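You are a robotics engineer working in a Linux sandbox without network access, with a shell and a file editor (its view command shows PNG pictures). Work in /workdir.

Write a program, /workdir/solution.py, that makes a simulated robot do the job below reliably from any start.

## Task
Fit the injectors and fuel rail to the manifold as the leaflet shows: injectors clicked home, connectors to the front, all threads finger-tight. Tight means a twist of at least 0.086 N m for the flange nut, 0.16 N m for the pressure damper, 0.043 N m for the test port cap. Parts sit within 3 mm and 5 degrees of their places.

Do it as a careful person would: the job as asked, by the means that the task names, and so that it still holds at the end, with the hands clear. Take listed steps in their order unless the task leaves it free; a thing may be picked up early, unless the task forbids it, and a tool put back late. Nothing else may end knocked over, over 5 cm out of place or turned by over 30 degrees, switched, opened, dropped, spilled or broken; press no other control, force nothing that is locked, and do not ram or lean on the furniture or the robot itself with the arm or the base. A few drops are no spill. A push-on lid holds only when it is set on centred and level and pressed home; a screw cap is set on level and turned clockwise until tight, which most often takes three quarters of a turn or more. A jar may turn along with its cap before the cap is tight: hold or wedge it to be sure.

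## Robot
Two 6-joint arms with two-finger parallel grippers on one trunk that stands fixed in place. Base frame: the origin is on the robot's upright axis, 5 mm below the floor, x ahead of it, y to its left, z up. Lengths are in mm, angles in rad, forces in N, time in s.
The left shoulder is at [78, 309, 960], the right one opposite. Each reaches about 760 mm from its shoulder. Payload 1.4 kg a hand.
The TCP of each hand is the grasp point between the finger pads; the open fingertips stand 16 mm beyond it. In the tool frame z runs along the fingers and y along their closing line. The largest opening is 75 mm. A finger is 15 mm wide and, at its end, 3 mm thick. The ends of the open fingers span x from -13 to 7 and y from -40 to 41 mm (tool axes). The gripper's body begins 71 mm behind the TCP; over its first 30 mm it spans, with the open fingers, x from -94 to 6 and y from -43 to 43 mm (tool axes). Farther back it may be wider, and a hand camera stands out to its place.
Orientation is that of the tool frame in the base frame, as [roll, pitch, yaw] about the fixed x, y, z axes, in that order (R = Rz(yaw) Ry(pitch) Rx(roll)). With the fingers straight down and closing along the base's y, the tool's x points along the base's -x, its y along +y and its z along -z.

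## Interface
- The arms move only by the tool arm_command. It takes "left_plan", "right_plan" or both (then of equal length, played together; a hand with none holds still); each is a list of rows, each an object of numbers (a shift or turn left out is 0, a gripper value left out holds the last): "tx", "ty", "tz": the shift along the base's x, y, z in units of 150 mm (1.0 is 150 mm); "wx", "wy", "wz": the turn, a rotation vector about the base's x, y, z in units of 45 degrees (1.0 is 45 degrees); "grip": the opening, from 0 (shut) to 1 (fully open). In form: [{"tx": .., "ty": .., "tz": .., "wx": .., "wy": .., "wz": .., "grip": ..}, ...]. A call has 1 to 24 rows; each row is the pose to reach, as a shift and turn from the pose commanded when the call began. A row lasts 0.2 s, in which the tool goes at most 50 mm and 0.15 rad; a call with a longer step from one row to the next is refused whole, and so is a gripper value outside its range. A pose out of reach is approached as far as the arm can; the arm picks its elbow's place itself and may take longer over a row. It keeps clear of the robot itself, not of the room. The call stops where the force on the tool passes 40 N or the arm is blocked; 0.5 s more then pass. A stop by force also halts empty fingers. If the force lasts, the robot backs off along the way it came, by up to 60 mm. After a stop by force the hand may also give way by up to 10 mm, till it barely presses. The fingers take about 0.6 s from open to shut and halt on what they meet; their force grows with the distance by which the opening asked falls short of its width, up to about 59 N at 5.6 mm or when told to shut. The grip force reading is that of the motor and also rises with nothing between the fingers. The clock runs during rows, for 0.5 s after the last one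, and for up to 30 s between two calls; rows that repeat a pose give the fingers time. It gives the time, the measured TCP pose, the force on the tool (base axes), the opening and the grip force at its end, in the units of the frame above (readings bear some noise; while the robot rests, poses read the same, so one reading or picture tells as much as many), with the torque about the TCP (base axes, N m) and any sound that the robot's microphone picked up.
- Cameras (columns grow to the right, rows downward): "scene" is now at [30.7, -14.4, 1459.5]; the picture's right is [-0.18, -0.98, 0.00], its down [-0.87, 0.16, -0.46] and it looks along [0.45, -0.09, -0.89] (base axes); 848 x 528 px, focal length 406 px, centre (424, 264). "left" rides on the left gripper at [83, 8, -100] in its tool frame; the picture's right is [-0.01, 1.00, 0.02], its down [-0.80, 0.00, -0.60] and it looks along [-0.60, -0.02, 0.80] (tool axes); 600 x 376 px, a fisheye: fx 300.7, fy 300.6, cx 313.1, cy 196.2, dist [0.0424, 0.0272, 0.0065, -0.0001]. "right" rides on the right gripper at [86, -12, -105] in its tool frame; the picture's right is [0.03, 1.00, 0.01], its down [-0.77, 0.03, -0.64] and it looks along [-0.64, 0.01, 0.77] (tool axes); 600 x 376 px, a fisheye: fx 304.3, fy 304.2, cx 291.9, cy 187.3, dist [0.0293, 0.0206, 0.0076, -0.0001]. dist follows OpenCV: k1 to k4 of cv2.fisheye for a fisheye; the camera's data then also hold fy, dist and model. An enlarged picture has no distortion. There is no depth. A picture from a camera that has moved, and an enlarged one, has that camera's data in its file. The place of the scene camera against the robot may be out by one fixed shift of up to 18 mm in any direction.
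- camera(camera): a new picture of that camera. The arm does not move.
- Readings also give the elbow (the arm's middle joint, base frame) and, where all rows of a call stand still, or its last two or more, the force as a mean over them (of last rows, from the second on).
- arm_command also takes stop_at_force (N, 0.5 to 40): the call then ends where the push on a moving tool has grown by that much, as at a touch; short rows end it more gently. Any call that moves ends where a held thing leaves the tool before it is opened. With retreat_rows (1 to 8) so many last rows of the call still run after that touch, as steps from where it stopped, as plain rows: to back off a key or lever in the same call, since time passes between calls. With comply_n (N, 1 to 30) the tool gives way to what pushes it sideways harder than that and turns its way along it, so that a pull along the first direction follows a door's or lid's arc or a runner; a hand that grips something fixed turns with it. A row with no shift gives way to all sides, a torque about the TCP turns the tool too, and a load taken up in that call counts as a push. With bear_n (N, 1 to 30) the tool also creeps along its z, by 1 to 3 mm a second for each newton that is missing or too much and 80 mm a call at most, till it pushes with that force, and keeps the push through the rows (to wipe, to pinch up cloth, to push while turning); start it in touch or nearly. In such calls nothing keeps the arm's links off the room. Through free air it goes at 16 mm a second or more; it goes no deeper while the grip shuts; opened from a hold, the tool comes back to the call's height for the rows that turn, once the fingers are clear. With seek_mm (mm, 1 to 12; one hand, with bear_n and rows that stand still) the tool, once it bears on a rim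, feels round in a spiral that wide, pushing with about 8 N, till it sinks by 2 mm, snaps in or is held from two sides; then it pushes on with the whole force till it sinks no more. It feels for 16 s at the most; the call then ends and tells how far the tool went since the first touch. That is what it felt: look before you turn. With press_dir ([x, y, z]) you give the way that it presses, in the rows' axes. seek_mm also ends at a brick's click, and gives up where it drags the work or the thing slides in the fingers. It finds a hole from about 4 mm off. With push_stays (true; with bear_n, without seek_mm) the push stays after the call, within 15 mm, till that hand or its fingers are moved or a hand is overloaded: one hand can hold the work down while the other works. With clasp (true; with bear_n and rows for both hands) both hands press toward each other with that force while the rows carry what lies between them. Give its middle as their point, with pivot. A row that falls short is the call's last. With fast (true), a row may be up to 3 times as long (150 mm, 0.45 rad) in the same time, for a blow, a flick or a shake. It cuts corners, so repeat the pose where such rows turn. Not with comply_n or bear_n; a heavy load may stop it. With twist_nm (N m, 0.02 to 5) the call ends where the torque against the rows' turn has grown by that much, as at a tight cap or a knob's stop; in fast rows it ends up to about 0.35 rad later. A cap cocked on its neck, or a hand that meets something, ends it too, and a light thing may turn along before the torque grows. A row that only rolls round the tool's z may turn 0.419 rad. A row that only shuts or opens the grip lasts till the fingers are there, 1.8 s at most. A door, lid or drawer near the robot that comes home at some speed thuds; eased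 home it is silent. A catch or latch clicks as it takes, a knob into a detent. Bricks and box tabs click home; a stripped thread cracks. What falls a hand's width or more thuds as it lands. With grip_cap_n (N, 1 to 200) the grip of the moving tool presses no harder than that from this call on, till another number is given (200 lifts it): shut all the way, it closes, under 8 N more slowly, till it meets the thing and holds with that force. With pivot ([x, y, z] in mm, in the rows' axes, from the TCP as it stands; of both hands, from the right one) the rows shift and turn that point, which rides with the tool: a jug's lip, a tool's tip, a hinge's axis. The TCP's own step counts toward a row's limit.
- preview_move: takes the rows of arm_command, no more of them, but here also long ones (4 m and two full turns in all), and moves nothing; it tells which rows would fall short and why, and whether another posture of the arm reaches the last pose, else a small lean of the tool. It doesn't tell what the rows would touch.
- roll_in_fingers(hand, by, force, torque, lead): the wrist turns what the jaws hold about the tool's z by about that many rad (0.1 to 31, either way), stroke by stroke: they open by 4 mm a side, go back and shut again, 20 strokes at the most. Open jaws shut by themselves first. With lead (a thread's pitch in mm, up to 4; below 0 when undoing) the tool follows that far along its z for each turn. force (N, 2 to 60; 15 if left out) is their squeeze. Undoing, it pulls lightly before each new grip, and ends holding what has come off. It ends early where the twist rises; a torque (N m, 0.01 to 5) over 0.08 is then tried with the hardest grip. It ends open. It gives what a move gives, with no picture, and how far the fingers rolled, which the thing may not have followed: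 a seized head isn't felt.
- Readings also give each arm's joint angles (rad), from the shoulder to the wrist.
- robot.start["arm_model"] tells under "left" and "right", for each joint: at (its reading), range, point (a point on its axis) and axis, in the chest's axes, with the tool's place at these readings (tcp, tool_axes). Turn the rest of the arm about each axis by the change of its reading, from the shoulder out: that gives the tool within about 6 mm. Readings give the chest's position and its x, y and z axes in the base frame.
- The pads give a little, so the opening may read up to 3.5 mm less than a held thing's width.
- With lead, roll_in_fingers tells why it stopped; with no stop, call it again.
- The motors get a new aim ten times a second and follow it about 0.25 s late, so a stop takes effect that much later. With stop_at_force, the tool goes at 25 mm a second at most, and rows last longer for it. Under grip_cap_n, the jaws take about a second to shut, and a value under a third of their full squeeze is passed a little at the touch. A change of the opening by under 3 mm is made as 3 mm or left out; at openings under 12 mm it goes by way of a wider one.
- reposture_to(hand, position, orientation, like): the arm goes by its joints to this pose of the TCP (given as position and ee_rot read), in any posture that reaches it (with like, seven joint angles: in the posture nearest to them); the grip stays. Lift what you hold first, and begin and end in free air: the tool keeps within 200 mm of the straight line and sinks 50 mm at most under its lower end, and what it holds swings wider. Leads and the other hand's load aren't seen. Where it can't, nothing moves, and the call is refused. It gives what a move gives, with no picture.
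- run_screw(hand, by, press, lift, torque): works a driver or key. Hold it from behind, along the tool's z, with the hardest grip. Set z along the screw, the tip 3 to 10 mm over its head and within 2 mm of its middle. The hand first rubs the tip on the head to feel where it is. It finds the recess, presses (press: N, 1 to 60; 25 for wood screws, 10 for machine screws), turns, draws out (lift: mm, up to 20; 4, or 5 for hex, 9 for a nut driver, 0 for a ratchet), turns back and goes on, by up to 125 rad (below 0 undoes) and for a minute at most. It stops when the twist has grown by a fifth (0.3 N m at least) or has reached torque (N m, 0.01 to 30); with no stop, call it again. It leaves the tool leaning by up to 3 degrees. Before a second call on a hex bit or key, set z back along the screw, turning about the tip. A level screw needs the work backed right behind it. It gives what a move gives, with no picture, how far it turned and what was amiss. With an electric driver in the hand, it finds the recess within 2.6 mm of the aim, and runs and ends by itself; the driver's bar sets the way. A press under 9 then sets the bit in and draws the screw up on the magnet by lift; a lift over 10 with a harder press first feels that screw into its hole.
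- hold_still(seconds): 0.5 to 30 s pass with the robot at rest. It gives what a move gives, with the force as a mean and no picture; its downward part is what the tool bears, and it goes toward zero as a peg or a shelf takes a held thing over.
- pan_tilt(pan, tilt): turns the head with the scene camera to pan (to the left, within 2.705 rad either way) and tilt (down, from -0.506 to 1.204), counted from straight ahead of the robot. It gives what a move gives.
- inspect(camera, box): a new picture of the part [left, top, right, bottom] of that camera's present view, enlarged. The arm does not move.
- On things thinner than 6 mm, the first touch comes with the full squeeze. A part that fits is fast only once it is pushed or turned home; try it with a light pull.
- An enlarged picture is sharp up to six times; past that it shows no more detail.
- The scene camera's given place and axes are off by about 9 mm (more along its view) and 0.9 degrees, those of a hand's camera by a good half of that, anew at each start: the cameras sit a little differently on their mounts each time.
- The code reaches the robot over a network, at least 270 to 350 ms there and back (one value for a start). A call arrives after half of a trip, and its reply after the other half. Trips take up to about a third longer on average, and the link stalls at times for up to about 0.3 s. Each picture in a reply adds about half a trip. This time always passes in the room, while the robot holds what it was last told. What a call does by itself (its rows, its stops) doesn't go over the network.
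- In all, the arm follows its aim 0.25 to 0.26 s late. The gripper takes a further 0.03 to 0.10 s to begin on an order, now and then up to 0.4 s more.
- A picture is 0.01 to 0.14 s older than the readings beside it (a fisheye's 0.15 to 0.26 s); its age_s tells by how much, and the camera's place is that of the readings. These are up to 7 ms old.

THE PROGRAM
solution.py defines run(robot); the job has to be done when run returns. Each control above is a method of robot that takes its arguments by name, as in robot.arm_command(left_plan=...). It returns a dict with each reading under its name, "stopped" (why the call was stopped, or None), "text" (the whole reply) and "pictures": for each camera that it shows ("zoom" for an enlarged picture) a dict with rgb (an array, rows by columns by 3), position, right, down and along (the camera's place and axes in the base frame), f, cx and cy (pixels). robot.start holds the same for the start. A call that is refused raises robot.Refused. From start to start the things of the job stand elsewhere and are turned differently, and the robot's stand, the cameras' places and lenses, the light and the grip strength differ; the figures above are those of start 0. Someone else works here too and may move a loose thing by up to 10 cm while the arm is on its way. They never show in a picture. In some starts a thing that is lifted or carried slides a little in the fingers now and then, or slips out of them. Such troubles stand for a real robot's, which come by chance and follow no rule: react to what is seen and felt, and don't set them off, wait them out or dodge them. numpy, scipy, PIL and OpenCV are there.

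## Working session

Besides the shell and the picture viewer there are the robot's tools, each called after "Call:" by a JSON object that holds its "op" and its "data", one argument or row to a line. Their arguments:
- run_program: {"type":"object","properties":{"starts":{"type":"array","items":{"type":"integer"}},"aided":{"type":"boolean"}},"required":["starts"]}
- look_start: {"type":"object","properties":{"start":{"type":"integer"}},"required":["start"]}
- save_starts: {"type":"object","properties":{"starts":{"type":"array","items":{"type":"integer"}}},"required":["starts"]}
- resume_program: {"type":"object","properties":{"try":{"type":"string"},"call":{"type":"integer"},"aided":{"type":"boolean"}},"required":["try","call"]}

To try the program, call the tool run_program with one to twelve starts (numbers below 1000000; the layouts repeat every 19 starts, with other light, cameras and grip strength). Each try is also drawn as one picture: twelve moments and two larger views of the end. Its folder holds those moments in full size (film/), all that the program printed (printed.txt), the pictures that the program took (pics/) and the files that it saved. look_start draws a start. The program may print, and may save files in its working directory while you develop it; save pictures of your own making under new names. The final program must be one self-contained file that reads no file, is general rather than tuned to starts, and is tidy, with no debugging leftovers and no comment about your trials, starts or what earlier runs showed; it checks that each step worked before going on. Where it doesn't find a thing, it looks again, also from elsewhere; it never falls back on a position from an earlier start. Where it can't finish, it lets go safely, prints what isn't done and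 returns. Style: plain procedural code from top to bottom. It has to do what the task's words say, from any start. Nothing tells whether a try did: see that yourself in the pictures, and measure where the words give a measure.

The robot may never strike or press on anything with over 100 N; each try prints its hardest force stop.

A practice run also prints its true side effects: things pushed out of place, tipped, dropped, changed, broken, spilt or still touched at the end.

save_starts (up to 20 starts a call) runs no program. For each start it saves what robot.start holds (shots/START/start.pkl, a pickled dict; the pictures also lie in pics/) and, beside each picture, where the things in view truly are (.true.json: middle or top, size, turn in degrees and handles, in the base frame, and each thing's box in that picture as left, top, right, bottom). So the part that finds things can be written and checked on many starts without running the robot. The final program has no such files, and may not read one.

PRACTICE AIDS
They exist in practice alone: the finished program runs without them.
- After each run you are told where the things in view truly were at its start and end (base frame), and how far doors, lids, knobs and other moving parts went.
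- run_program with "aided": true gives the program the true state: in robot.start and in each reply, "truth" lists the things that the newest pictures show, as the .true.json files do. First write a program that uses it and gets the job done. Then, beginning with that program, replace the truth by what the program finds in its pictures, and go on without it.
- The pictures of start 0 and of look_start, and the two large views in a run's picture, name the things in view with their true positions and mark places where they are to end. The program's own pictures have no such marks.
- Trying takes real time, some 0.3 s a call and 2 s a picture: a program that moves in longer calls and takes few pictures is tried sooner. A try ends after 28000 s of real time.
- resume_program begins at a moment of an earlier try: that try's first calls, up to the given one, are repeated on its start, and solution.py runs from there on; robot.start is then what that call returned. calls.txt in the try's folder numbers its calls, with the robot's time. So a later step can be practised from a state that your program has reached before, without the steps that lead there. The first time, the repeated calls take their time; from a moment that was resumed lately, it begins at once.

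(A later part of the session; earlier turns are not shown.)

```bash
cd /workdir && cat src/70_plan.py src/80_handle.py
```

```text
# ---------------------------------------------------------------- choosing grips

AZIMUTHS = np.arange(36) * 10 * DEG
TILTS = np.r_[-44:-30:6, -24:16:8, 16:65:4] * DEG
TOOL_AXES = rz(AZIMUTHS) @ ry(-TILTS)[:, None] @ DOWN
# The holds of each kind: how far up the part the fingertips end, how far from the fingers' flat edge its axis runs,
# the opening to come with, and what the hold costs.
HOLDS = {'seal': [(5, 4.5, 33, 0), (6, 4, 28, 0.4)],
         'injector': [(55.5, 4.5, 27, 0), (55.5, 4.5, 21, 0.3)],
         'spacer': [(11, 4.5, 30, 0), (16, 4, 25, 0.4)],
         'nut': [(3.3, 4.5, 27, 0), (3.3, 4, 23, 0.4)],
         'cap': [(5.5, 4.5, 26, 0), (8, 4, 21, 0.4)],
         'damper': [(17, 4.5, 51, 0), (25, 4, 44, 0.6)],
         'rail': [(18, 4.5 + y, 36, (y / 40) ** 2) for y in range(-50, 51, 10)]}
GRIPPED = {'seal': (16.5, 23), 'injector': (10.5, 14.7), 'spacer': (16.3, 19.5), 'nut': (11, 15.2), 'cap': (12.5, 15.5), 'damper': (32.5, 40),
           'rail': (20, 23.5)}  # the openings at which a part is properly held
FORCES = {'seal': 7, 'injector': 200, 'spacer': 40, 'nut': 40, 'cap': 40, 'damper': 200, 'rail': 200}
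# What an azimuth costs: a nut is best held by its flats, an injector with its connector toward the camera, the rail only across.
BY_AZIMUTH = {'nut': np.resize([0, 0.5, 1.5, 2.5, 1.5, 0.5], 36), 'injector': np.clip(0.3 + np.cos(AZIMUTHS), 0, 1),
              'rail': np.where(np.arange(36) % 18 == 9, 0, np.inf)}
HOVER = {'seal': 8, 'injector': 23, 'spacer': 45, 'rail': 20, 'nut': 14, 'cap': 13, 'damper': 14}  # how far over its place a part is lined up
THREADS = {'nut': (1.25, 0.15), 'cap': (1.0, 0.11), 'damper': (1.5, 0.22)}  # pitch, and the twist that tells of the seat
OPEN_BENCH = grid_of_frames((-150, -100, -50, 5, 60), np.arange(-440, 441, 40), [0])


def grips(kind):
    """The tool's frames in a part's frame, by hold, tilt and azimuth."""
    frames = np.array([frame(-TOOL_AXES @ (7 - edge, 0, PAD[2]), TOOL_AXES) for _, edge, _, _ in HOLDS[kind]])
    frames[..., 2, 3] += np.array(HOLDS[kind])[:, :1, None] - apply(frames, [(7, 0, 16), (-3, 0, 16)])[..., 2].min(-1)
    return frames


def pose_costs(T, kind, width, things, lift, least=-1.5):
    """For each hand, the cost of the poses T, which it comes to from above and lifts straight up from, with at least so much room."""
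    ways = [(T, width), (raised(T, lift), width), (withdrawn(T, 14), width), (withdrawn(T, 35), width), (T, GRIPPED[kind][0] + 2)]
    lean, tilt = np.arcsin(np.clip(T[..., 2, 1], -1, 1)), np.arccos(np.clip(-T[..., 2, 2], -1, 1))
    cost = np.array([np.max([strain(hand, way) for way, _ in ways[:4]], axis=0) + (0 if hand in W.hands else np.inf) for hand in SIDE])
    cost += np.where(abs(lean) < 0.5, 8 * lean ** 2 + tilt ** 2 + (tilt > 0.93), np.inf)
    for way, opened in ways if things is not None else []:
        reached, room = (cost < np.inf).any(0), np.zeros(cost.shape)
        room[:, reached] = clearance(hand_points(opened), way[reached], things)
        for k, hand in enumerate(SIDE):
            room[k, reached] = np.minimum(room[k, reached], clearance(WRIST, wrist_frame(hand, way[reached]), things))
        cost += np.where(room > least, np.maximum(0, 1 - room / 4) ** 2 / 2 + np.maximum(0, -room), np.inf)
    return cost


def grip_costs(kind, T, things, lift=25):
    """The costs of holding a part at T among things, by hand, hold, tilt and azimuth."""
    extra = BY_AZIMUTH.get(kind, np.zeros(36))
    cost = np.zeros((2, len(HOLDS[kind])) + TOOL_AXES.shape[:2]) + extra
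    for k, (G, (_, _, width, price)) in enumerate(zip(grips(kind), HOLDS[kind])):
        cost[:, k][..., extra < np.inf] += pose_costs(T @ G[:, extra < np.inf], kind, width, things, lift) + price
    return cost


def stroke_costs(kind, seat, things):
    """The costs of clockwise strokes of a third and of half a turn, by the grip that they begin with."""
    cost = grip_costs(kind, seat, things, 22) - BY_AZIMUTH.get(kind, 0)
    return np.array([np.max([np.roll(cost, k, -1) for k in range(steps + 1)], axis=0) + 18 / steps - 1 for steps in (12, 18)])


def goal_costs(kind, goal, things):
    """The costs of the grips with which a part is fitted."""
    return stroke_costs(kind, goal, things).min(0) if kind in THREADS else grip_costs(kind, goal, things, max(22, HOVER[kind] + 10))


def best_carry(part, source, target, place, onward):
    """The cheapest grip that suits both ends of a carry; onward is the further cost of each turn about its axis that the part may arrive with."""
    total = np.array([source + np.roll(target, -turn, -1) + onward[turn] for turn in range(36)])
    turn, hand, hold, tilt, azimuth = np.unravel_index(total.argmin(), total.shape)
    return SimpleNamespace(part=part, cost=total.min(), hand=list(SIDE)[hand], grip=grips(part.kind)[hold, tilt, azimuth],
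                           width=HOLDS[part.kind][hold][2], place=place @ frame(R=rz(AZIMUTHS[turn])), final=False, pinch=False)


def resting_places(part, things):
    """Where a part can be put down, to be taken again with another grip."""
    if part.kind == 'rail':
        return [frame(RAIL_STAND)]
    if part.kind == 'injector':
        places = [(x, y, 5) for x, y in RACK_HOLES] + [(0, y, INJECTOR_HOME + 1) for y in BOSSES]
        others = [other.T[:3, 3] for other in W.parts if other.kind == 'injector' and other is not part and other.T is not None]
        return [frame(place) for place in places if all(norm(other - place) > 20 for other in others)]
    return list(OPEN_BENCH[room_beside(part.kind, OPEN_BENCH, things) > 18])


def room_beside(kind, T, things):
    """The room between things and a part on the bench, at each of the poses T."""
    posts = np.array(POSTS[kind])[:, :4]
    return clearance(posts, frame(UP * 60, np.diag([1, 1, 0])) @ T, things + (0, 0, 0, 0, 0, 60))


def free_turns(kind, place, things):
    """No cost for each turn about its axis with which a part has room at a place, an infinite one for the others."""
    if kind != 'injector':
        return np.where((AZIMUTHS == 0) | (kind != 'rail'), 0, np.inf)
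    return np.where(clearance(np.array([(22, 0, 47, 9.0)]), place @ frame(R=rz(AZIMUTHS)), things) > 2, 0, np.inf)


def plan_carry(part, goal, target, straight=True):
    """The first carry of the cheapest way of a part to its goal, where its grips cost target: straight there, or by a resting place."""
    kind, things = part.kind, obstacles([part])
    source = grip_costs(kind, part.T, things)
    cramped = on_bench(part) and source.min() > grip_costs(kind, part.T, None).min() + 2
    for T in part.shunned:
        source += 1.5 * (np.einsum('...ij,ij', (part.T @ grips(kind))[..., :3, :3], T[:3, :3]) > 2.8)
    arrival = np.where(straight & ((AZIMUTHS == 0) | (kind not in ('injector', 'rail'))), 0, np.inf)
    best = best_carry(part, source, target, goal, arrival)
    best.final = True
    ending = target if kind == 'injector' else target.min(-1, keepdims=True)

    def by_way_of(place, among):
        there = grip_costs(kind, place, among)
        onward = np.array([(np.roll(there, -turn, -1) + ending).min() for turn in range(36)])
        return best_carry(part, source, there, place, np.minimum(onward, 12) + 1.5 + free_turns(kind, place, things))

    if best.cost > source.min() + target.min() + 1.8:
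        for least, place in sorted(((by_way_of(place, None).cost, place) for place in resting_places(part, things)), key=lambda entry: entry[0])[:14]:
            if least + 0.2 < best.cost:
                best = min(best, by_way_of(place, things), key=lambda carry: carry.cost)
    best.cramped = cramped
    return best


def best_pinch(part, things):
    """The cheapest pinch of a part's top, or of its middle if it lies; the hand may lean every way."""
    (radius, height), axis = SIZES[part.kind], part.T[:3, 2]
    standing, width = abs(axis[2]) > 0.9, 2 * radius + 7
    point = middle_of(part) + height * (0.4 * UP if standing else -0.12 * axis)
    if part.kind == 'injector':
        x, y, z = apply(part.T, (18, 0, 45))
        things = np.r_[things, [(x, y, 0, 0, 8, z + 8)]]
    low, high = np.array([(-np.pi, -0.49, -0.8, 2, 3), (np.pi, 0.49, 1.1, 6, 9)])  # azimuth, lean, tilt, and the bite from edge and tip
    X = W.random.uniform(low, high, (5000, 5))
    for scatter in (0.04, 0.02, 0.01, 0):
        T = frame(point, rz(X[:, 0]) @ rx(X[:, 1]) @ ry(-X[:, 2]) @ DOWN) @ frame(np.c_[X[:, 3] - 7, 0 * X[:, 3], X[:, 4] - 16])
        across = abs(T[:, :3, 1] @ axis) < (1 if standing else 0.1)
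        X, T = X[across], T[across]
        cost = pose_costs(T, part.kind, width, things, 25, -8) + 5 / X[:, 3] + 10 / X[:, 4]
        kept = X[np.argsort(cost.min(0))[:20]]
        X = np.r_[kept, np.clip(np.repeat(kept, 40, 0) + W.random.normal(size=(800, 5)) * scatter * (3, 2, 2, 30, 40), low, high)]
    hand, k = np.unravel_index(cost.argmin(), cost.shape)
    return SimpleNamespace(part=part, cost=cost.min(), hand=list(SIDE)[hand], grip=inv(part.T) @ T[k], width=width, final=False, pinch=True)


def plan_shift(part):
    """The carry that takes a part from a cramped place into the open just as it lies or stands."""
    things = obstacles([part])
    carry = best_pinch(part, things)
    poses = OPEN_BENCH[:, None] @ frame(R=rz(AZIMUTHS[::2])) @ frame(middle_of(part) * (-1, -1, 0)) @ part.T
    poses = poses[room_beside(part.kind, poses, things) > 18]
    cost = pose_costs(poses @ carry.grip, part.kind, carry.width, things, 25, -4)[list(SIDE).index(carry.hand)]
    best = np.argsort(cost + W.random.uniform(0, 1, len(cost)))[:5 if lean_of(part.T) < 20 else 30]
    cost = cost[best] + [min(12, grip_costs(part.kind, T, things).min()) for T in poses[best]]
    carry.place, carry.cost = poses[best[cost.argmin()]], carry.cost + cost.min()
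    return carry


# ---------------------------------------------------------------- handling a part

def lose(part, where, why, fallen=True):
    part.T, W.lost_at, W.fallen = None, where, fallen
    raise Trouble(f'the {part.kind} {why}')


def in_sight(hand, part, T):
    return shares_seen(hand, T[None], body_points(part.kind, part.T), scenery(at=middle_of(part)), 1)[0] > 0.45


def look_again(carry):
    """Has a fresh look at a part before it is taken. Tells whether it still stands as the carry was planned for."""
    part, hand, planned = carry.part, carry.hand, carry.part.T @ carry.grip
    if in_sight(hand, part, withdrawn(planned, 35)):
        travel(hand, withdrawn(planned, 35), carry.width)
        take_bearings(hand, middle_of(part))
    else:
        hand = face(body_points(part.kind, part.T), [hand]) or face(body_points(part.kind, part.T))
    lean = 5 if lean_of(part.T) > 4 else 0.4 if on_bench(part) else 1.5
    if hand and not locate(hand, part, (5, 5, 0.7), lean):
        lose(part, middle_of(part), 'is no longer where it was', lean_of(part.T) > 20)
    change = gap(planned, part.T @ carry.grip)
    before, now = room_for(carry.hand, hand_points(carry.width), np.array([planned, part.T @ carry.grip]), obstacles([part]))
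    return norm(change[:3]) < 7 and norm(change[3:]) < 6 * DEG and now > min(before - 1.2, 2) and strain(carry.hand, part.T @ carry.grip) < np.inf


def check_grip(hand):
    part = W.held[hand]
    if opening(hand) < GRIPPED[part.kind][0] - 4:
        W.held[hand] = None
        lose(part, apply(tool(hand), PAD), 'is not between the fingers')


def bear(hand, force, way=0, **options):
    """Pushes down with a force, or pulls up with one below zero, after a free way of so many mm."""
    command('arm_command', **{hand + '_plan': [row(np.zeros(6))] * int(5 + way / 2.6)}, bear_n=abs(force), press_dir=[0, 0, -np.sign(force).item()], **options)
    DEBUG('tell', hand, f'bear {force} {options}')
    if W.held[hand]:
        check_grip(hand)


def tip_height(T, width):
    return apply(T, hand_points(width)[:, :3])[:, 2].min()


def feel_bench(hand):
    """Learns how high a hand is by setting its fingertips on the bench."""
    free = push(hand)[2]
    bear(hand, 4, 9)
    error, drift, up = tip_height(tool(hand), opening(hand)) + 0.5, drift_of(hand)[:3], tool(hand)[2, :3]
    DEBUG('feel', hand, error, push(hand)[2] - free)
    if abs(error) < 6:
        W.x[drift] -= up * error


def take_hold(carry):
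    """Goes down around a part and shuts the hand on it."""
    part, hand = carry.part, carry.hand
    T = part.T @ carry.grip
    part.shunned.append(T)
    if norm(gap(tool(hand), withdrawn(T, 35))[:3]) > 15 or abs(opening(hand) - carry.width) > 3:
        travel(hand, withdrawn(T, 35), carry.width)
        take_bearings(hand, middle_of(part))
    if not (glide(hand, withdrawn(T, 12), 2) and glide(hand, T, 1)):
        glide(hand, withdrawn(T, 35), 5)
        raise Trouble(f'the hand was stopped short of the {part.kind}')
    sunk = obstacles([part]) + (0, 0, 0, 0, 0, tip_height(T, carry.width))
    if part.kind in LOW and on_bench(part) and not carry.pinch and room_for(hand, hand_points(carry.width), T, sunk) > 0.5:
        feel_bench(hand)
        glide(hand, T, 0.8)
    if in_sight(hand, part, T) and locate(hand, part, (2.5, 2.5, 0.4), 1, 0.25) and norm(gap(tool(hand), part.T @ carry.grip)[:3]) > 1.5:
        glide(hand, frame((part.T @ carry.grip)[:3, 3], T[:3, :3]), 0.8)
    set_jaws(hand, 0, min(FORCES[part.kind], 25 if carry.pinch else 200))
    DEBUG('tell', hand, 'shut')
    if not GRIPPED[part.kind][0] < opening(hand) < (carry.width if carry.pinch else GRIPPED[part.kind][1]):
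        set_jaws(hand, carry.width)
        glide(hand, withdrawn(T, 35), 5)
        raise Trouble(f'the fingers did not get a proper hold of the {part.kind}')
    part.in_hand = inv(tool(hand)) @ part.T
    if not carry.pinch:  # the jaws set it square and centre it
        axis = part.in_hand[:3, 2]
        part.in_hand = twist(np.r_[0, 0, 0, np.cross(axis, unit(axis * (1, 0, 1)))], PAD) @ part.in_hand
        part.in_hand[1, 3] = 0
    part.T, part.gripped, part.carry, W.held[hand] = None, part.in_hand, carry, part


def lift(hand, height):
    free = glide(hand, raised(tool(hand), height), 5)
    check_grip(hand)
    if not free:
        raise Trouble(f'the {W.held[hand].kind} does not come up')
    W.held[hand].clicked = False


def squared(kind, T, place):
    """A part's pose at a place; a round one keeps the turn that it has at T."""
    return place if kind in ('injector', 'rail') else frame(place[:3, 3], rz(heading(T[:3, 0])))


def sits_at(kind, T, place, mm, degrees, over=0):
    """Whether a part at T is within so many mm and degrees of a place, or of a point up to so far over it."""
    error = gap(squared(kind, T, place), T)
    error[2] -= np.clip(error[2], 0, over)
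    return norm(error[:3]) < mm and norm(error[3:]) < degrees * DEG


def line_up(hand, place):
    """Brings the held part upright over a place, by sight, coming down a little with each correction."""
    part = W.held[hand]
    for k in range(7):
        check_grip(hand)
        take_bearings(hand, place[:3, 3])
        if not locate_in_hand(hand) and part.kind != 'seal':
            raise Trouble(f'the {part.kind} sits badly in the fingers')
        wanted = raised(squared(part.kind, held_pose(hand), place), HOVER[part.kind])
        error = gap(held_pose(hand), wanted)
        DEBUG('hover', error)
        if norm(error[:2]) < 0.6 + 0.2 * k and abs(error[2]) < 8 and norm(error[3:]) < (0.35 if part.kind == 'rail' else 1.1) * (1 + k / 6) * DEG:
            return
        if not glide(hand, raised(wanted, max(0, 5 - 2.5 * k)) @ inv(part.in_hand), 0.7):
            break
    lift(hand, 15)
    raise Trouble(f'the {part.kind} could not be lined up')


def lower(hand, place):
    """Lowers the held part to a place, and feels for the way in if it stops short. Tells whether it is down."""
    kind = W.held[hand].kind
    force = 10 if kind == 'rail' else 5
    bear(hand, force, max(0, held_pose(hand)[2, 3] - place[2, 3]))
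    if held_pose(hand)[2, 3] > place[2, 3] + (1 if kind == 'seal' else 1.8) and place[2, 3] > 0:
        bear(hand, force + 1, seek_mm=3)
    return held_pose(hand)[2, 3] < place[2, 3] + (2.5 if place[2, 3] > 0 else 5)


def stroke(hand, start, seat, angle, rise=0.0, step=0.13, **options):
    """Turns a hand from the pose start about the upright through a seat. Tells whether nothing stopped it."""
    shares = np.linspace(0, 1, int(np.ceil(abs(angle) / step - 0.2)) + 1)[1:]
    return follow(hand, [joints_for(hand, twist(np.r_[0, 0, rise, 0, 0, angle] * share, seat[:3, 3]) @ start) for share in shares], **options)


def start_thread(hand, seat):
    """Sets the held part on its thread and gives it a first turn. Tells whether it holds against a light pull."""
    bear(hand, 4, max(0, held_pose(hand)[2, 3] - seat[2, 3]))
    if held_pose(hand)[2, 3] > seat[2, 3] + HOVER[W.held[hand].kind] - 5.5:
        bear(hand, 4, seek_mm=2)
    start = tool(hand)
    stroke(hand, start, seat, -120 * DEG, bear_n=3, press_dir=[0, 0, -1])
    DEBUG('tell', hand, 'first stroke')
    before = tool(hand)
    bear(hand, -3)
    if tool(hand)[2, 3] < before[2, 3] + 2.5:
        return True
    glide(hand, raised(before, 12), 3)
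    stroke(hand, tool(hand), seat, wrap(heading(start[:3, 1]) - heading(before[:3, 1])))
    return False


def set_down(hand, place, threaded=False):
    """Takes the held part to a place; one that is nearly there is only set straight."""
    part, settle = W.held[hand], start_thread if threaded else lower
    if sits_at(part.kind, held_pose(hand), place, 3, 25, HOVER[part.kind] - 3):
        straight = raised(squared(part.kind, held_pose(hand), place), held_pose(hand)[2, 3] - place[2, 3])
        if glide(hand, straight @ inv(part.in_hand), 1) and settle(hand, place):
            return
    lift(hand, 25)
    travel(hand, raised(place @ inv(part.in_hand), HOVER[part.kind] + 10))
    if part.carry.pinch:
        glide(hand, raised(place @ inv(part.in_hand), 10))
        bear(hand, 3, 14)
        return
    for _ in range(3):
        line_up(hand, place)
        if settle(hand, place):
            return
        lift(hand, place[2, 3] + HOVER[part.kind] + 10 - held_pose(hand)[2, 3])
    raise Trouble(f'the {part.kind} does not go into its place')


def let_go(hand, place):
    """Opens a hand, draws it up and sees how the part stands."""
    part, T = W.held[hand], held_pose(hand)
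    if part.kind != 'seal':
        bear(hand, 1)
    part.T, W.held[hand] = place if part.carry.pinch else raised(squared(part.kind, T, place), max(0, T[2, 3] - place[2, 3]) * (place[2, 3] > 0)), None
    set_jaws(hand, part.carry.width)
    glide(hand, raised(part.T @ inv(part.in_hand), 22), 4)
    look_over(hand, part)


def look_over(hand, part):
    take_bearings(hand, middle_of(part))
    mm, lean = ((4, 4, 0.7), 0.4 if lean_of(part.T) < 20 else 5) if on_bench(part) else (2, 5 if part.kind == 'seal' else 2)
    if not locate(hand, part, mm, lean, 0.5):
        lose(part, middle_of(part), 'did not stay where it was put')
    DEBUG('check', part)


def put_aside(hand):
    """Puts the held part down at a resting place near by."""
    part, things = W.held[hand], obstacles()
    place = part.carry.place
    if not part.carry.pinch:
        places = resting_places(part, things)
        poses = np.array(places)[:, None] @ frame(R=rz(AZIMUTHS))
        cost = pose_costs(poses @ inv(part.in_hand), part.kind, part.carry.width, things, HOVER[part.kind] + 10, -3)[list(SIDE).index(hand)]
        cost += [free_turns(part.kind, place, things) for place in places] + norm(poses[..., :3, 3] - tool(hand)[:3, 3], axis=-1) / 300
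        cost += 3 * (norm(poses[..., :2, 3] - place[:2, 3], axis=-1) < 5)
        if cost.min() == np.inf:
            raise Trouble(f'there is nowhere to put the {part.kind}')
        place = poses[np.unravel_index(cost.argmin(), cost.shape)]
    set_down(hand, place)
    let_go(hand, place)


def lay_down(hand):
    """Lays the held part on the open bench, whichever way up it is."""
    part, T = W.held[hand], tool(hand)
    points = carried_points(hand, opening(hand))
    poses = OPEN_BENCH[:, None] @ frame(R=rz(AZIMUTHS)) @ frame(UP * (15 + T[2, 3] - apply(T, points[:, :3])[:, 2].min()), T[:3, :3])
    cost = strain(hand, poses) - room_for(hand, points, poses, obstacles())
    travel(hand, poses[np.unravel_index(cost.argmin(), cost.shape)])
    bear(hand, 3, 25)
    set_jaws(hand, opening(hand) + 14)
    W.held[hand] = None
    glide(hand, withdrawn(tool(hand), 35), 5)
    lose(part, apply(tool(hand), PAD), 'had to be laid down')
```

```bash
cd /workdir && cat src/85_fit.py src/90_run.py dev/dbg.py dev/dbg_run.py mk.sh fin.sh lg.sh
```

```text
# ---------------------------------------------------------------- the steps of the job

def bring(kind, goal, parts, straight=True):
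    """Takes the handiest of some parts to a goal, or only out into the open, and gives the carry that did it."""
    for _ in range(8):
        there = [part for part in parts if norm(part.T[:2, 3] - goal[:2, 3]) < 25]
        target = goal_costs(kind, goal, obstacles(parts))
        carry = min((plan_carry(part, goal, target, straight) for part in there or parts), key=lambda carry: carry.cost)
        if carry.cramped:
            carry = min(carry, plan_shift(carry.part), key=lambda carry: carry.cost)
        DEBUG('carry', carry)
        if carry.cost == np.inf:
            raise Trouble(f'there is no grip for the {kind}')
        if look_again(carry):
            take_hold(carry)
            set_down(carry.hand, carry.place, carry.final and kind in THREADS)
            carry.part.shunned = []
            if not carry.final:
                let_go(carry.hand, carry.place)
            if carry.final or not straight:
                return carry
        parts = [carry.part]
    raise Trouble(f'the {kind} did not get to its place')


def click_home(hand):
    for force in (14, 20, 26, 30, 30):
        if not W.held[hand].clicked:
            bear(hand, force)
    if not W.held[hand].clicked:
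        raise Trouble('the injector did not click')


def press_flat(carry, goal):
    """Presses on the rim of a seal with both fingertips, for as long as it sits askew."""
    part, hand = carry.part, carry.hand
    for _ in range(2):
        if norm(part.T[:2, 3] - goal[:2, 3]) < 3 and (lean_of(part.T) > 3 or part.T[2, 3] > goal[2, 3] + 1.3):
            over = raised(carry.place @ carry.grip, 14)
            set_jaws(hand, 14)
            glide(hand, over, 0.8)
            bear(hand, 12, 8)
            glide(hand, raised(over, 8), 4)
            set_jaws(hand, carry.width)
            look_over(hand, part)


def look_for(kind, goal):
    """Looks for the parts of a kind that have got lost: at their goal, if they were last near it, then all about."""
    if missing(kind) and W.fallen and norm(W.lost_at[:2] - goal[:2, 3]) < 60:
        part, hand = missing(kind)[0], face(body_points(kind, goal))
        for height in np.arange(0, HOVER[kind] - 4, 4) if hand else []:
            part.T = raised(goal, height)
            if locate(hand, part, (1, 1, 2), 4, least=0.42):
                break
            part.T = None
    if missing(kind):
        survey(W.lost_at, W.fallen)
        W.fallen = True


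def fit_part(kind, goal):
    """Fits a part of a kind, and gives it."""
    look_for(kind, goal)
    parts = [part for part in W.parts if part.kind == kind and part.T is not None and not part.home]
    if not parts:
        raise Trouble(f'no {kind} is to be found')
    carry = bring(kind, goal, parts)
    part = carry.part
    if kind == 'injector':
        click_home(carry.hand)
    let_go(carry.hand, goal)
    if kind == 'seal':
        press_flat(carry, goal)
    if kind not in THREADS and not sits_at(kind, part.T, goal, 3, 5 if kind == 'seal' else 3.5):
        raise Trouble(f'the {kind} does not sit right')
    part.home = True
    return part


def fetch_early(part, goal):
    """Brings a part out into the open if the assembly would stand in the way of taking it later."""
    look_for(part.kind, goal)
    if part.T is not None:
        assembly = [SimpleNamespace(kind=kind, T=T) for kind, T in JOB[:[kind for kind, _ in JOB].index(part.kind)]]
        now, later = (grip_costs(part.kind, part.T, obstacles([part], also)).min() for also in ([], assembly))
        if later > now + 0.8:
            bring(part.kind, goal, [part], False)


def tighten(part, seat):
    """Runs a started part down its thread, stroke by stroke, till it no longer follows the fingers."""
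    kind, (pitch, limit) = part.kind, THREADS[part.kind]
    costs = stroke_costs(kind, seat, obstacles([part]))
    long, side, hold, tilt, azimuth = np.unravel_index(costs.argmin(), costs.shape)
    hand, grip, width, span = list(SIDE)[side], grips(kind)[hold, tilt, azimuth], HOLDS[kind][hold][2], (120 + 60 * long) * DEG

    def pose(angle):
        return frame((*seat[:2, 3], max(seat[2, 3], part.T[2, 3])), rz(-angle)) @ grip

    def reached():
        return span / 2 - wrap(heading(tool(hand)[:3, 1]) - heading(pose(span / 2)[:3, 1]))

    travel(hand, raised(pose(0), 20), width)
    stops = 0
    for count in range(40):
        if count % 3 == 0 or stops:
            take_bearings(hand, seat[:3, 3])
            part.T = frame((*seat[:2, 3], part.T[2, 3]), rz(heading(part.T[:3, 0])))
            if not locate(hand, part, (0.15, 0.15, 2), 0.2):
                raise Trouble(f'the {kind} is not to be seen on its thread')
            DEBUG('check', part)
        begin = wrap(AZIMUTHS[azimuth] - heading(part.T[:3, 0]) - 22 * DEG, 60 * DEG) + 22 * DEG if kind == 'nut' else 0
        glide(hand, pose(begin), 1.2)
        set_jaws(hand, 0, FORCES[kind])
        if opening(hand) < GRIPPED[kind][0]:
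            raise Trouble(f'the fingers missed the {kind}')
        begin = reached()
        stopped = not stroke(hand, pose(begin), seat, begin - span, (begin - span) * pitch / (2 * np.pi), twist_nm=limit)
        turned = reached() - begin
        DEBUG('tell', hand, f'stroke {count} from {begin / DEG:.0f} turned {turned / DEG:.0f}')
        part.T = twist(np.r_[0, 0, -turned * pitch / (2 * np.pi), 0, 0, -turned], seat[:3, 3]) @ part.T
        if stopped and part.T[2, 3] > seat[2, 3] + 2:
            stopped, limit = False, 1.15 * limit
        stops = (stops + 1 if turned < 35 * DEG else 1) if stopped else 0
        if stops >= 2:  # the wrist eases back after a stop on twist, so the last turn is made without one
            stroke(hand, tool(hand), seat, -25 * DEG, step=0.07)
            DEBUG('tell', hand, 'finish')
        set_jaws(hand, width)
        if stops >= 2:
            glide(hand, raised(tool(hand), 25), 5)
            return
        stroke(hand, pose(reached()), seat, reached())
    raise Trouble(f'the {kind} does not get tight')


def free_hands():
    """After a trouble, puts down what the hands hold."""
    for hand in SIDE:
        if W.held[hand]:
            check_grip(hand)
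            put_aside(hand)
        elif W.reading[hand + '_grip_force'] > 3:
            set_jaws(hand, opening(hand) + 10)


def insist(step, *arguments):
    """Does a step, anew after each trouble."""
    for _ in range(6):
        try:
            free_hands()
            return step(*arguments)
        except Trouble as trouble:
            print('Trouble:', trouble)
            DEBUG('trouble', trouble)
    raise Trouble('a step went wrong too often')


def get_ready(robot):
    """Finds the bench, learns the arms' errors and looks for the parts."""
    W.robot, W.reading, W.lenses = robot, robot.start, dict(robot.start['pictures'])
    W.head = stated_pose(W.lenses['scene'])
    W.mounts = {hand: inv(read_pose(hand)) @ stated_pose(W.lenses[hand]) for hand in SIDE}
    W.x, W.P = np.r_[450, 0, 743, np.zeros(7), ARM_MEAN, ARM_MEAN], np.diag(STATE_SPREAD ** 2)
    W.parts = [SimpleNamespace(kind=kind, T=None, home=False, clicked=False, shunned=[]) for kind, _ in JOB]
    W.held, W.slack = dict.fromkeys(SIDE), dict.fromkeys(SIDE, 0)
    W.leaflet, W.lost_at, W.fallen, W.random = frame((240, 0, 0)), MIDDLE, False, np.random.default_rng(0)
    for hand in SIDE:
        park(hand)
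    find_manifold()
    W.leaflet = find_leaflet({**W.lenses['scene'], 'T': eye('scene')})
    W.hands = [hand for hand in SIDE if calibrate(hand)]
    if not W.hands:
        raise Trouble('neither hand gets a view of the manifold')
    survey(MIDDLE)


def clear_away():
    """Leaves both hands empty and folded away."""
    for hand in SIDE:
        for step in (put_aside, lay_down, park):
            try:
                if W.held[hand] or step is park:
                    step(hand)
            except Trouble as trouble:
                print('Trouble:', trouble)


def run(robot):
    to_do = list(JOB)
    try:
        get_ready(robot)
        for kind, goal in JOB:
            if len(to_do) == len(JOB) - len(BOSSES):
                for part in W.parts:
                    if part.kind not in ('seal', 'injector', 'rail'):
                        insist(fetch_early, part, dict(JOB)[part.kind])
            part = insist(fit_part, kind, goal)
            if kind in THREADS:
                insist(tighten, part, goal)
            to_do.pop(0)
            DEBUG('done', len(JOB) - len(to_do))
    except Trouble as trouble:
        print('Giving up:', trouble)
    clear_away()
    print('Not fitted: ' + ', '.join(kind for kind, _ in to_do) if to_do else 'All parts are fitted.')
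# ---------------------------------------------------------------- development only
import pickle, time, os
np.set_printoptions(precision=2, suppress=True, linewidth=200)
D = SimpleNamespace(seen={}, n=0, calls=0, pics=[], t0=time.time())
VERBOSE, DEADLINE = False, 2700
def deg(x): return np.r_[x[:3], np.degrees(x[3:])]
def overlay(name, pic, shape, solids=()):
    im = np.ascontiguousarray(np.clip(pic['rgb'][:, :, ::-1] * 1.4, 0, 255).astype(np.uint8))
    P = outline(shape, pic, solids, 5)[0]
    if len(P):
        for u, v in project(pic, P): im[int(round(v)), int(round(u))] = (0, 255, 0)
    D.n += 1
    cv2.imwrite(f'o{D.n:03d}_{name}.jpg', im, [cv2.IMWRITE_JPEG_QUALITY, 92])
def truth_of(part, T=None):
    """nearest true thing of that kind, in my bench frame corrected by the true one"""
    if getattr(D, 'M', None) is None: return ''
    T = part.T if T is None else T
    ts = [(apply(inv(D.M), t['centre']), t) for t in getattr(D, 'truth', []) if KINDS.get(t['name']) == part.kind]
    if not ts: return ''
    p, t = min(ts, key=lambda e: norm(e[0] - middle_of(part, T)))
    return f"TRUE {p[:2]} foot {t['foot_top_z'][0] - D.M[2, 3]:.0f} yaw {wrap(t['yaw'] - heading(D.M[:3, 0]) / DEG, 360):.0f}"
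def DEBUG(what, fit, *a):
    if what == 'learn':
        if norm(fit.x) > 4.5 or not a[1] or VERBOSE: print(f'  [{D.calls}] learn q={fit.quality:.2f} n={fit.count} |x|={norm(fit.x):.1f}', deg(untwist(fit.T, a[0])), 'sd', np.sqrt(np.diag(fit.spread))[:3], '' if a[1] else 'REJECTED')
    elif what == 'locate':
        overlay('locate_' + a[0].kind, a[1], moved(SHAPES[a[0].kind], fit.T))
        print(f'  [{D.calls}] locate {a[0].kind} o{D.n} q={fit.quality:.2f} n={fit.count}', deg(gap(a[0].T, fit.T)), fit.T[:3, 3])
    elif what == 'held':
        hand = [h for h in SIDE if W.held[h] is a[0]][0]
        overlay('held_' + a[0].kind, a[1], moved(a[2], fit.T))
        print(f'  [{D.calls}] held {a[0].kind} o{D.n} q={a[3][0].quality:.2f}/{a[3][1].quality:.2f} n={fit.count}', deg(gap(a[0].in_hand, inv(tool(hand)) @ fit.T)), 'w', opening(hand), 'SLID' if fit is a[3][1] else '')
    elif what == 'identify':
        if fit.score > 0.3:
            if not os.environ.get('OFFLINE'): overlay('identify_' + fit.kind, a[0], moved(SHAPES[fit.kind], fit.T))
            print(f'  [{D.calls}] identify {fit.kind} o{D.n} score={fit.score:.2f} q={fit.quality:.2f} share={fit.share:.2f}', fit.T[:3, 3], 'axis', fit.T[:3, 2])
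    elif what == 'glide':
        if norm(push(fit)) > 10: say('  glide force', push(fit), 'short', deg(gap(tool(fit), a[0])), 'q', joints(fit))
    elif what == 'feel': say('FEEL', round(a[0], 2), 'dF', round(a[1], 1), 'at', tool(fit)[:2, 3])
    elif what == 'tell': tell(fit, a[0])
    elif what == 'hover': say('hover err', deg(fit))
    elif what == 'check': say('CHECK', fit.kind, fit.T[:3, 3], 'tilt', np.degrees(fit.T[:2, 2]), 'yaw', round(np.degrees(heading(fit.T[:3, 0])), 1), truth_of(fit))
    elif what == 'carry':
        T0, T1 = fit.part.T @ fit.grip, fit.place @ fit.grip
        say('PLAN', fit.part.kind, fit.part.T[:3, 3], '->', fit.place[:3, 3], fit.hand, f'cost {fit.cost:.2f} width {fit.width} tilts {180 - lean_of(T0):.0f} {180 - lean_of(T1):.0f} az {heading(T0[:3, 1]) / DEG - 90:.0f} {heading(T1[:3, 1]) / DEG - 90:.0f}', 'final' if fit.final else 'SHIFT' if fit.pinch else 'RELAY', 'real', round(time.time() - D.t0))
    elif what == 'trouble':
        import traceback; say('TROUBLE', fit, [f'{f.name}:{f.lineno}' for f in traceback.extract_tb(fit.__traceback__)][1:]); D.troubles.append(f'{D.calls}: {fit}')
D.troubles = []
def say(*a): print(f'[{D.calls}]', *a)
class Counting:
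    def __init__(self, robot): self.robot, self.start, self.Refused = robot, robot.start, getattr(robot, 'Refused', KeyError)
    def __getattr__(self, name):
        def call(**k):
            D.calls += 1
            if time.time() - D.t0 > DEADLINE and name == 'arm_command': raise TimeoutError()
            r = getattr(self.robot, name)(**k)
            if 'truth' in r:
                D.truth = r['truth']
                for t in D.truth: D.seen[t['name'], tuple(np.round(t['centre']))] = t
            if r.get('stopped'): say('stopped:', r['stopped'])
            extra = [l for l in r['text'].split('\n') if not l.startswith(('time', 'left', 'right', 'chest', 'head', 'truth', 'pictures', 'stopped', 'stops so far'))]
            extra = [l for l in extra if l.strip()]
            if extra and name not in ('camera', 'inspect'): say('  text:', ' | '.join(extra)[:400])
            return r
        return call
def checkpoint(name):
    state = {k: v for k, v in vars(W).items() if k != 'robot'}
    state['true_M'] = getattr(D, 'M', None); state['lenses'] = {c: {k: v for k, v in p.items() if isinstance(k, str) and k != 'tones'} for c, p in W.lenses.items()}
    pickle.dump((state, D.calls, D.n), open(f'ck_{name}.pkl', 'wb')); say('CHECKPOINT', name, 'real', round(time.time() - D.t0))
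def restore(robot, path):
    state, D.calls, D.n = pickle.load(open(path, 'rb'))
    W.slack = {'left': 0, 'right': 0}; W.leaflet = frame((300, 0, 0)); W.fallen = False; W.lost_at = MIDDLE; vars(W).update(state); [vars(p).update({'shunned': [], 'clicked': False, **vars(p)}) for p in getattr(W, 'parts', [])]; W.robot = Counting(robot); D.M = state.get('true_M')
    if len(W.x) == 82:
        keep = np.r_[0:46, 48:84]; x, P = np.zeros(86), np.diag(STATE_SPREAD ** 2); x[keep] = W.x; P[np.ix_(keep, keep)] = W.P; W.x, W.P = x, P
def tell(hand, label=''):
    r = W.reading; T = tool(hand)
    say(label, 'pad', apply(T, PAD), 'F', bench()[:3, :3].T @ r[hand + '_ft_force'], 'tq', np.array(r[hand + '_ft_torque']), 'w', opening(hand), 'g', r[hand + '_grip_force'],
        *(['part', (T @ W.held[hand].in_hand)[:3, 3], 'axis', np.degrees((T @ W.held[hand].in_hand)[:2, 2])] if W.held[hand] else []))
KINDS = {'injector seal': 'seal', 'rail spacer': 'spacer', 'flange nut': 'nut', 'test port cap': 'cap', 'pressure damper': 'damper', 'orange injector': 'injector', 'fuel rail': 'rail'}
def true_bench(truth):
    rail = [t for t in truth if t['name'] == 'fuel rail'][0]
    A = rz(np.radians(rail['yaw'] + 90)); O = np.array(rail['centre'], float); O[2] = rail['foot_top_z'][0] - 5
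    return frame(O + A @ [86.6, -5.2, 0], A)
def true_parts(truth, M):
    parts = []
    for t in truth:
        if t['name'] in KINDS:
            kind = KINDS[t['name']]; p = apply(inv(M), t['centre']); yaw = np.radians(t['yaw']) - heading(M[:3, 0])
            T = frame((*p[:2], 0), rz(yaw + (np.pi / 6 if kind == 'nut' else 0)))
            if kind == 'rail': T = frame(RAIL_STAND)
            if kind == 'injector':
                R = rz(yaw - np.pi / 2); T = frame(np.r_[p[:2], 4.5] - R @ [8, 0, 0], R)
            parts.append(SimpleNamespace(kind=kind, T=T, in_hand=None, home=False))
    return parts
def begin_aided(robot):
    W.robot, W.reading = Counting(robot), robot.start
    W.lenses = robot.start['pictures']; W.head = stated_pose(W.lenses['scene'])
    W.mounts = {hand: inv(read_pose(hand)) @ stated_pose(W.lenses[hand]) for hand in SIDE}
    W.held = {hand: None for hand in SIDE}; W.slack = {'left': 0, 'right': 0}
    M = D.M = true_bench(robot.start['truth'])
    W.x = np.r_[M[:3, 3], heading(M[:3, 0]), np.zeros(6), ARM_MEAN, ARM_MEAN]; W.P = np.diag(STATE_SPREAD ** 2)
    W.parts = true_parts(robot.start['truth'], M)
    for hand in SIDE: park(hand)
    learn(lambda x: eye('scene', x), MANIFOLD, snap('scene', np.array([10, 30, 30.]), 340), np.array([40, 0, 40.]), [])
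    snap('scene')
    W.parts = true_parts(D.truth, M)
    for hand in SIDE: calibrate(hand)
    if VERBOSE: show_state(M)
def show_state(M=None):
    sd = np.sqrt(np.diag(W.P))
    say('bench', W.x[:3], np.degrees(W.x[3]), 'sd', sd[:3], *(['true', M[:3, 3], np.degrees(heading(M[:3, 0]))] if M is not None else []))
    for hand in SIDE:
        b = W.x[BLOCK[hand]][:36].reshape(6, 6)
        say(hand, 'off', np.degrees(b[0]), 'slope', np.degrees(b[1]), 'sag', np.degrees(b[2]) * 1000, 'mount', deg(b[4]), 'foot', deg(b[5]), 'stretch', W.x[BLOCK[hand]][36:])


D.log = []
import builtins
def print(*a, **k):
    if os.environ.get('OFFLINE'): return builtins.print(*a, **k)
    line = ' '.join(map(str, a)); D.log.append(line + '\n'); open('log.txt', 'w').write(''.join(D.log))
    if 'FAILED' in line or 'RESULT' in line: builtins.print(line)


real_run, real_ready = run, get_ready
def get_ready(robot):
    if RESUME:
        restore(robot, RESUME); return
    D.M = true_bench(robot.start['truth']) if 'truth' in robot.start else None
    real_ready(Counting(robot)); show_state(D.M)
    say('HANDS', W.hands)
    for part in W.parts: say(part.kind, *([part.T[:3, 3], round(lean_of(part.T)), 'yaw', round(heading(part.T[:3, 0]) / DEG), truth_of(part)] if part.T is not None else ['MISSING']))
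    checkpoint('00')
class Enough(Exception): pass
real_DEBUG = DEBUG
def DEBUG(what, *a):
    if what != 'done': return real_DEBUG(what, *a)
    checkpoint(f'{a[0]:02d}')
    if a[0] >= LAST: raise Enough()
real_insist = insist
def insist(step, *a):
    if RESUME and step is not fetch_early and [g is a[1] for _, g in JOB].index(True) < FIRST or step is fetch_early and FIRST > 4: return None
    if len(D.troubles) > MOST_TROUBLES: raise Trouble('too many troubles for a test')
    return real_insist(step, *a)
def run(robot):
    import traceback
    try: real_run(robot)
    except Enough: pass
    except Exception as e: say('FAILED', repr(e), [f'{f.name}:{f.lineno}' for f in traceback.extract_tb(e.__traceback__)][1:])
    try:
        pic = snap('scene', np.array([0, 0, 90.]), 280); cv2.imwrite('s_end.jpg', np.clip(pic['rgb'][:, :, ::-1] * 1.4, 0, 255).astype(np.uint8))
        for part in W.parts:
            if part.home: say('END', part.kind, part.T[:3, 3], truth_of(part))
    except Exception as e: say('no end picture', repr(e))
    checkpoint('end'); say('RESULT home', sum(p.home for p in W.parts), 'real', round(time.time() - D.t0), 'cpu', round(time.process_time()), 'robot', W.reading['time'], 'troubles', len(D.troubles))
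RESUME, FIRST, LAST, MOST_TROUBLES = None, 0, 99, 12
#!/bin/bash
# development build: src + debugging helpers + the given python statements
cd /workdir && (cat src/[1-9]*.py dev/dbg.py dev/dbg_run.py; for a in "$@"; do if [ -f "$a" ]; then cat "$a"; else echo "$a"; fi; done) > solution.py && python -m py_compile solution.py && wc -l solution.py
#!/bin/bash
# final build: src without the DEBUG lines
cd /workdir && cat src/[1-9]*.py | grep -v "^ *DEBUG(" > solution.py && python -m py_compile solution.py && wc -l solution.py && ! grep -n DEBUG solution.py
#!/bin/bash
# lg.sh run from to [grep -v pattern]
awk -v a=$2 -v b=$3 '{ if (match($0,/\[[0-9]+\]/)) n=substr($0,RSTART+1,RLENGTH-2)+0; if (n>=a && n<=b) print }' runs/$1/log.txt | grep -v "stops so far" | grep -Ev "${4:-zzzz}" | sed -E 's/ +/ /g; s/\[ /[/g; s/ \]/]/g; s/ tq \[[^]]*\]//; s/; the commanded pose is now the measured one//; s/([0-9]\.[0-9])[0-9]+([] ])/\1\2/g' | cut -c1-190
```

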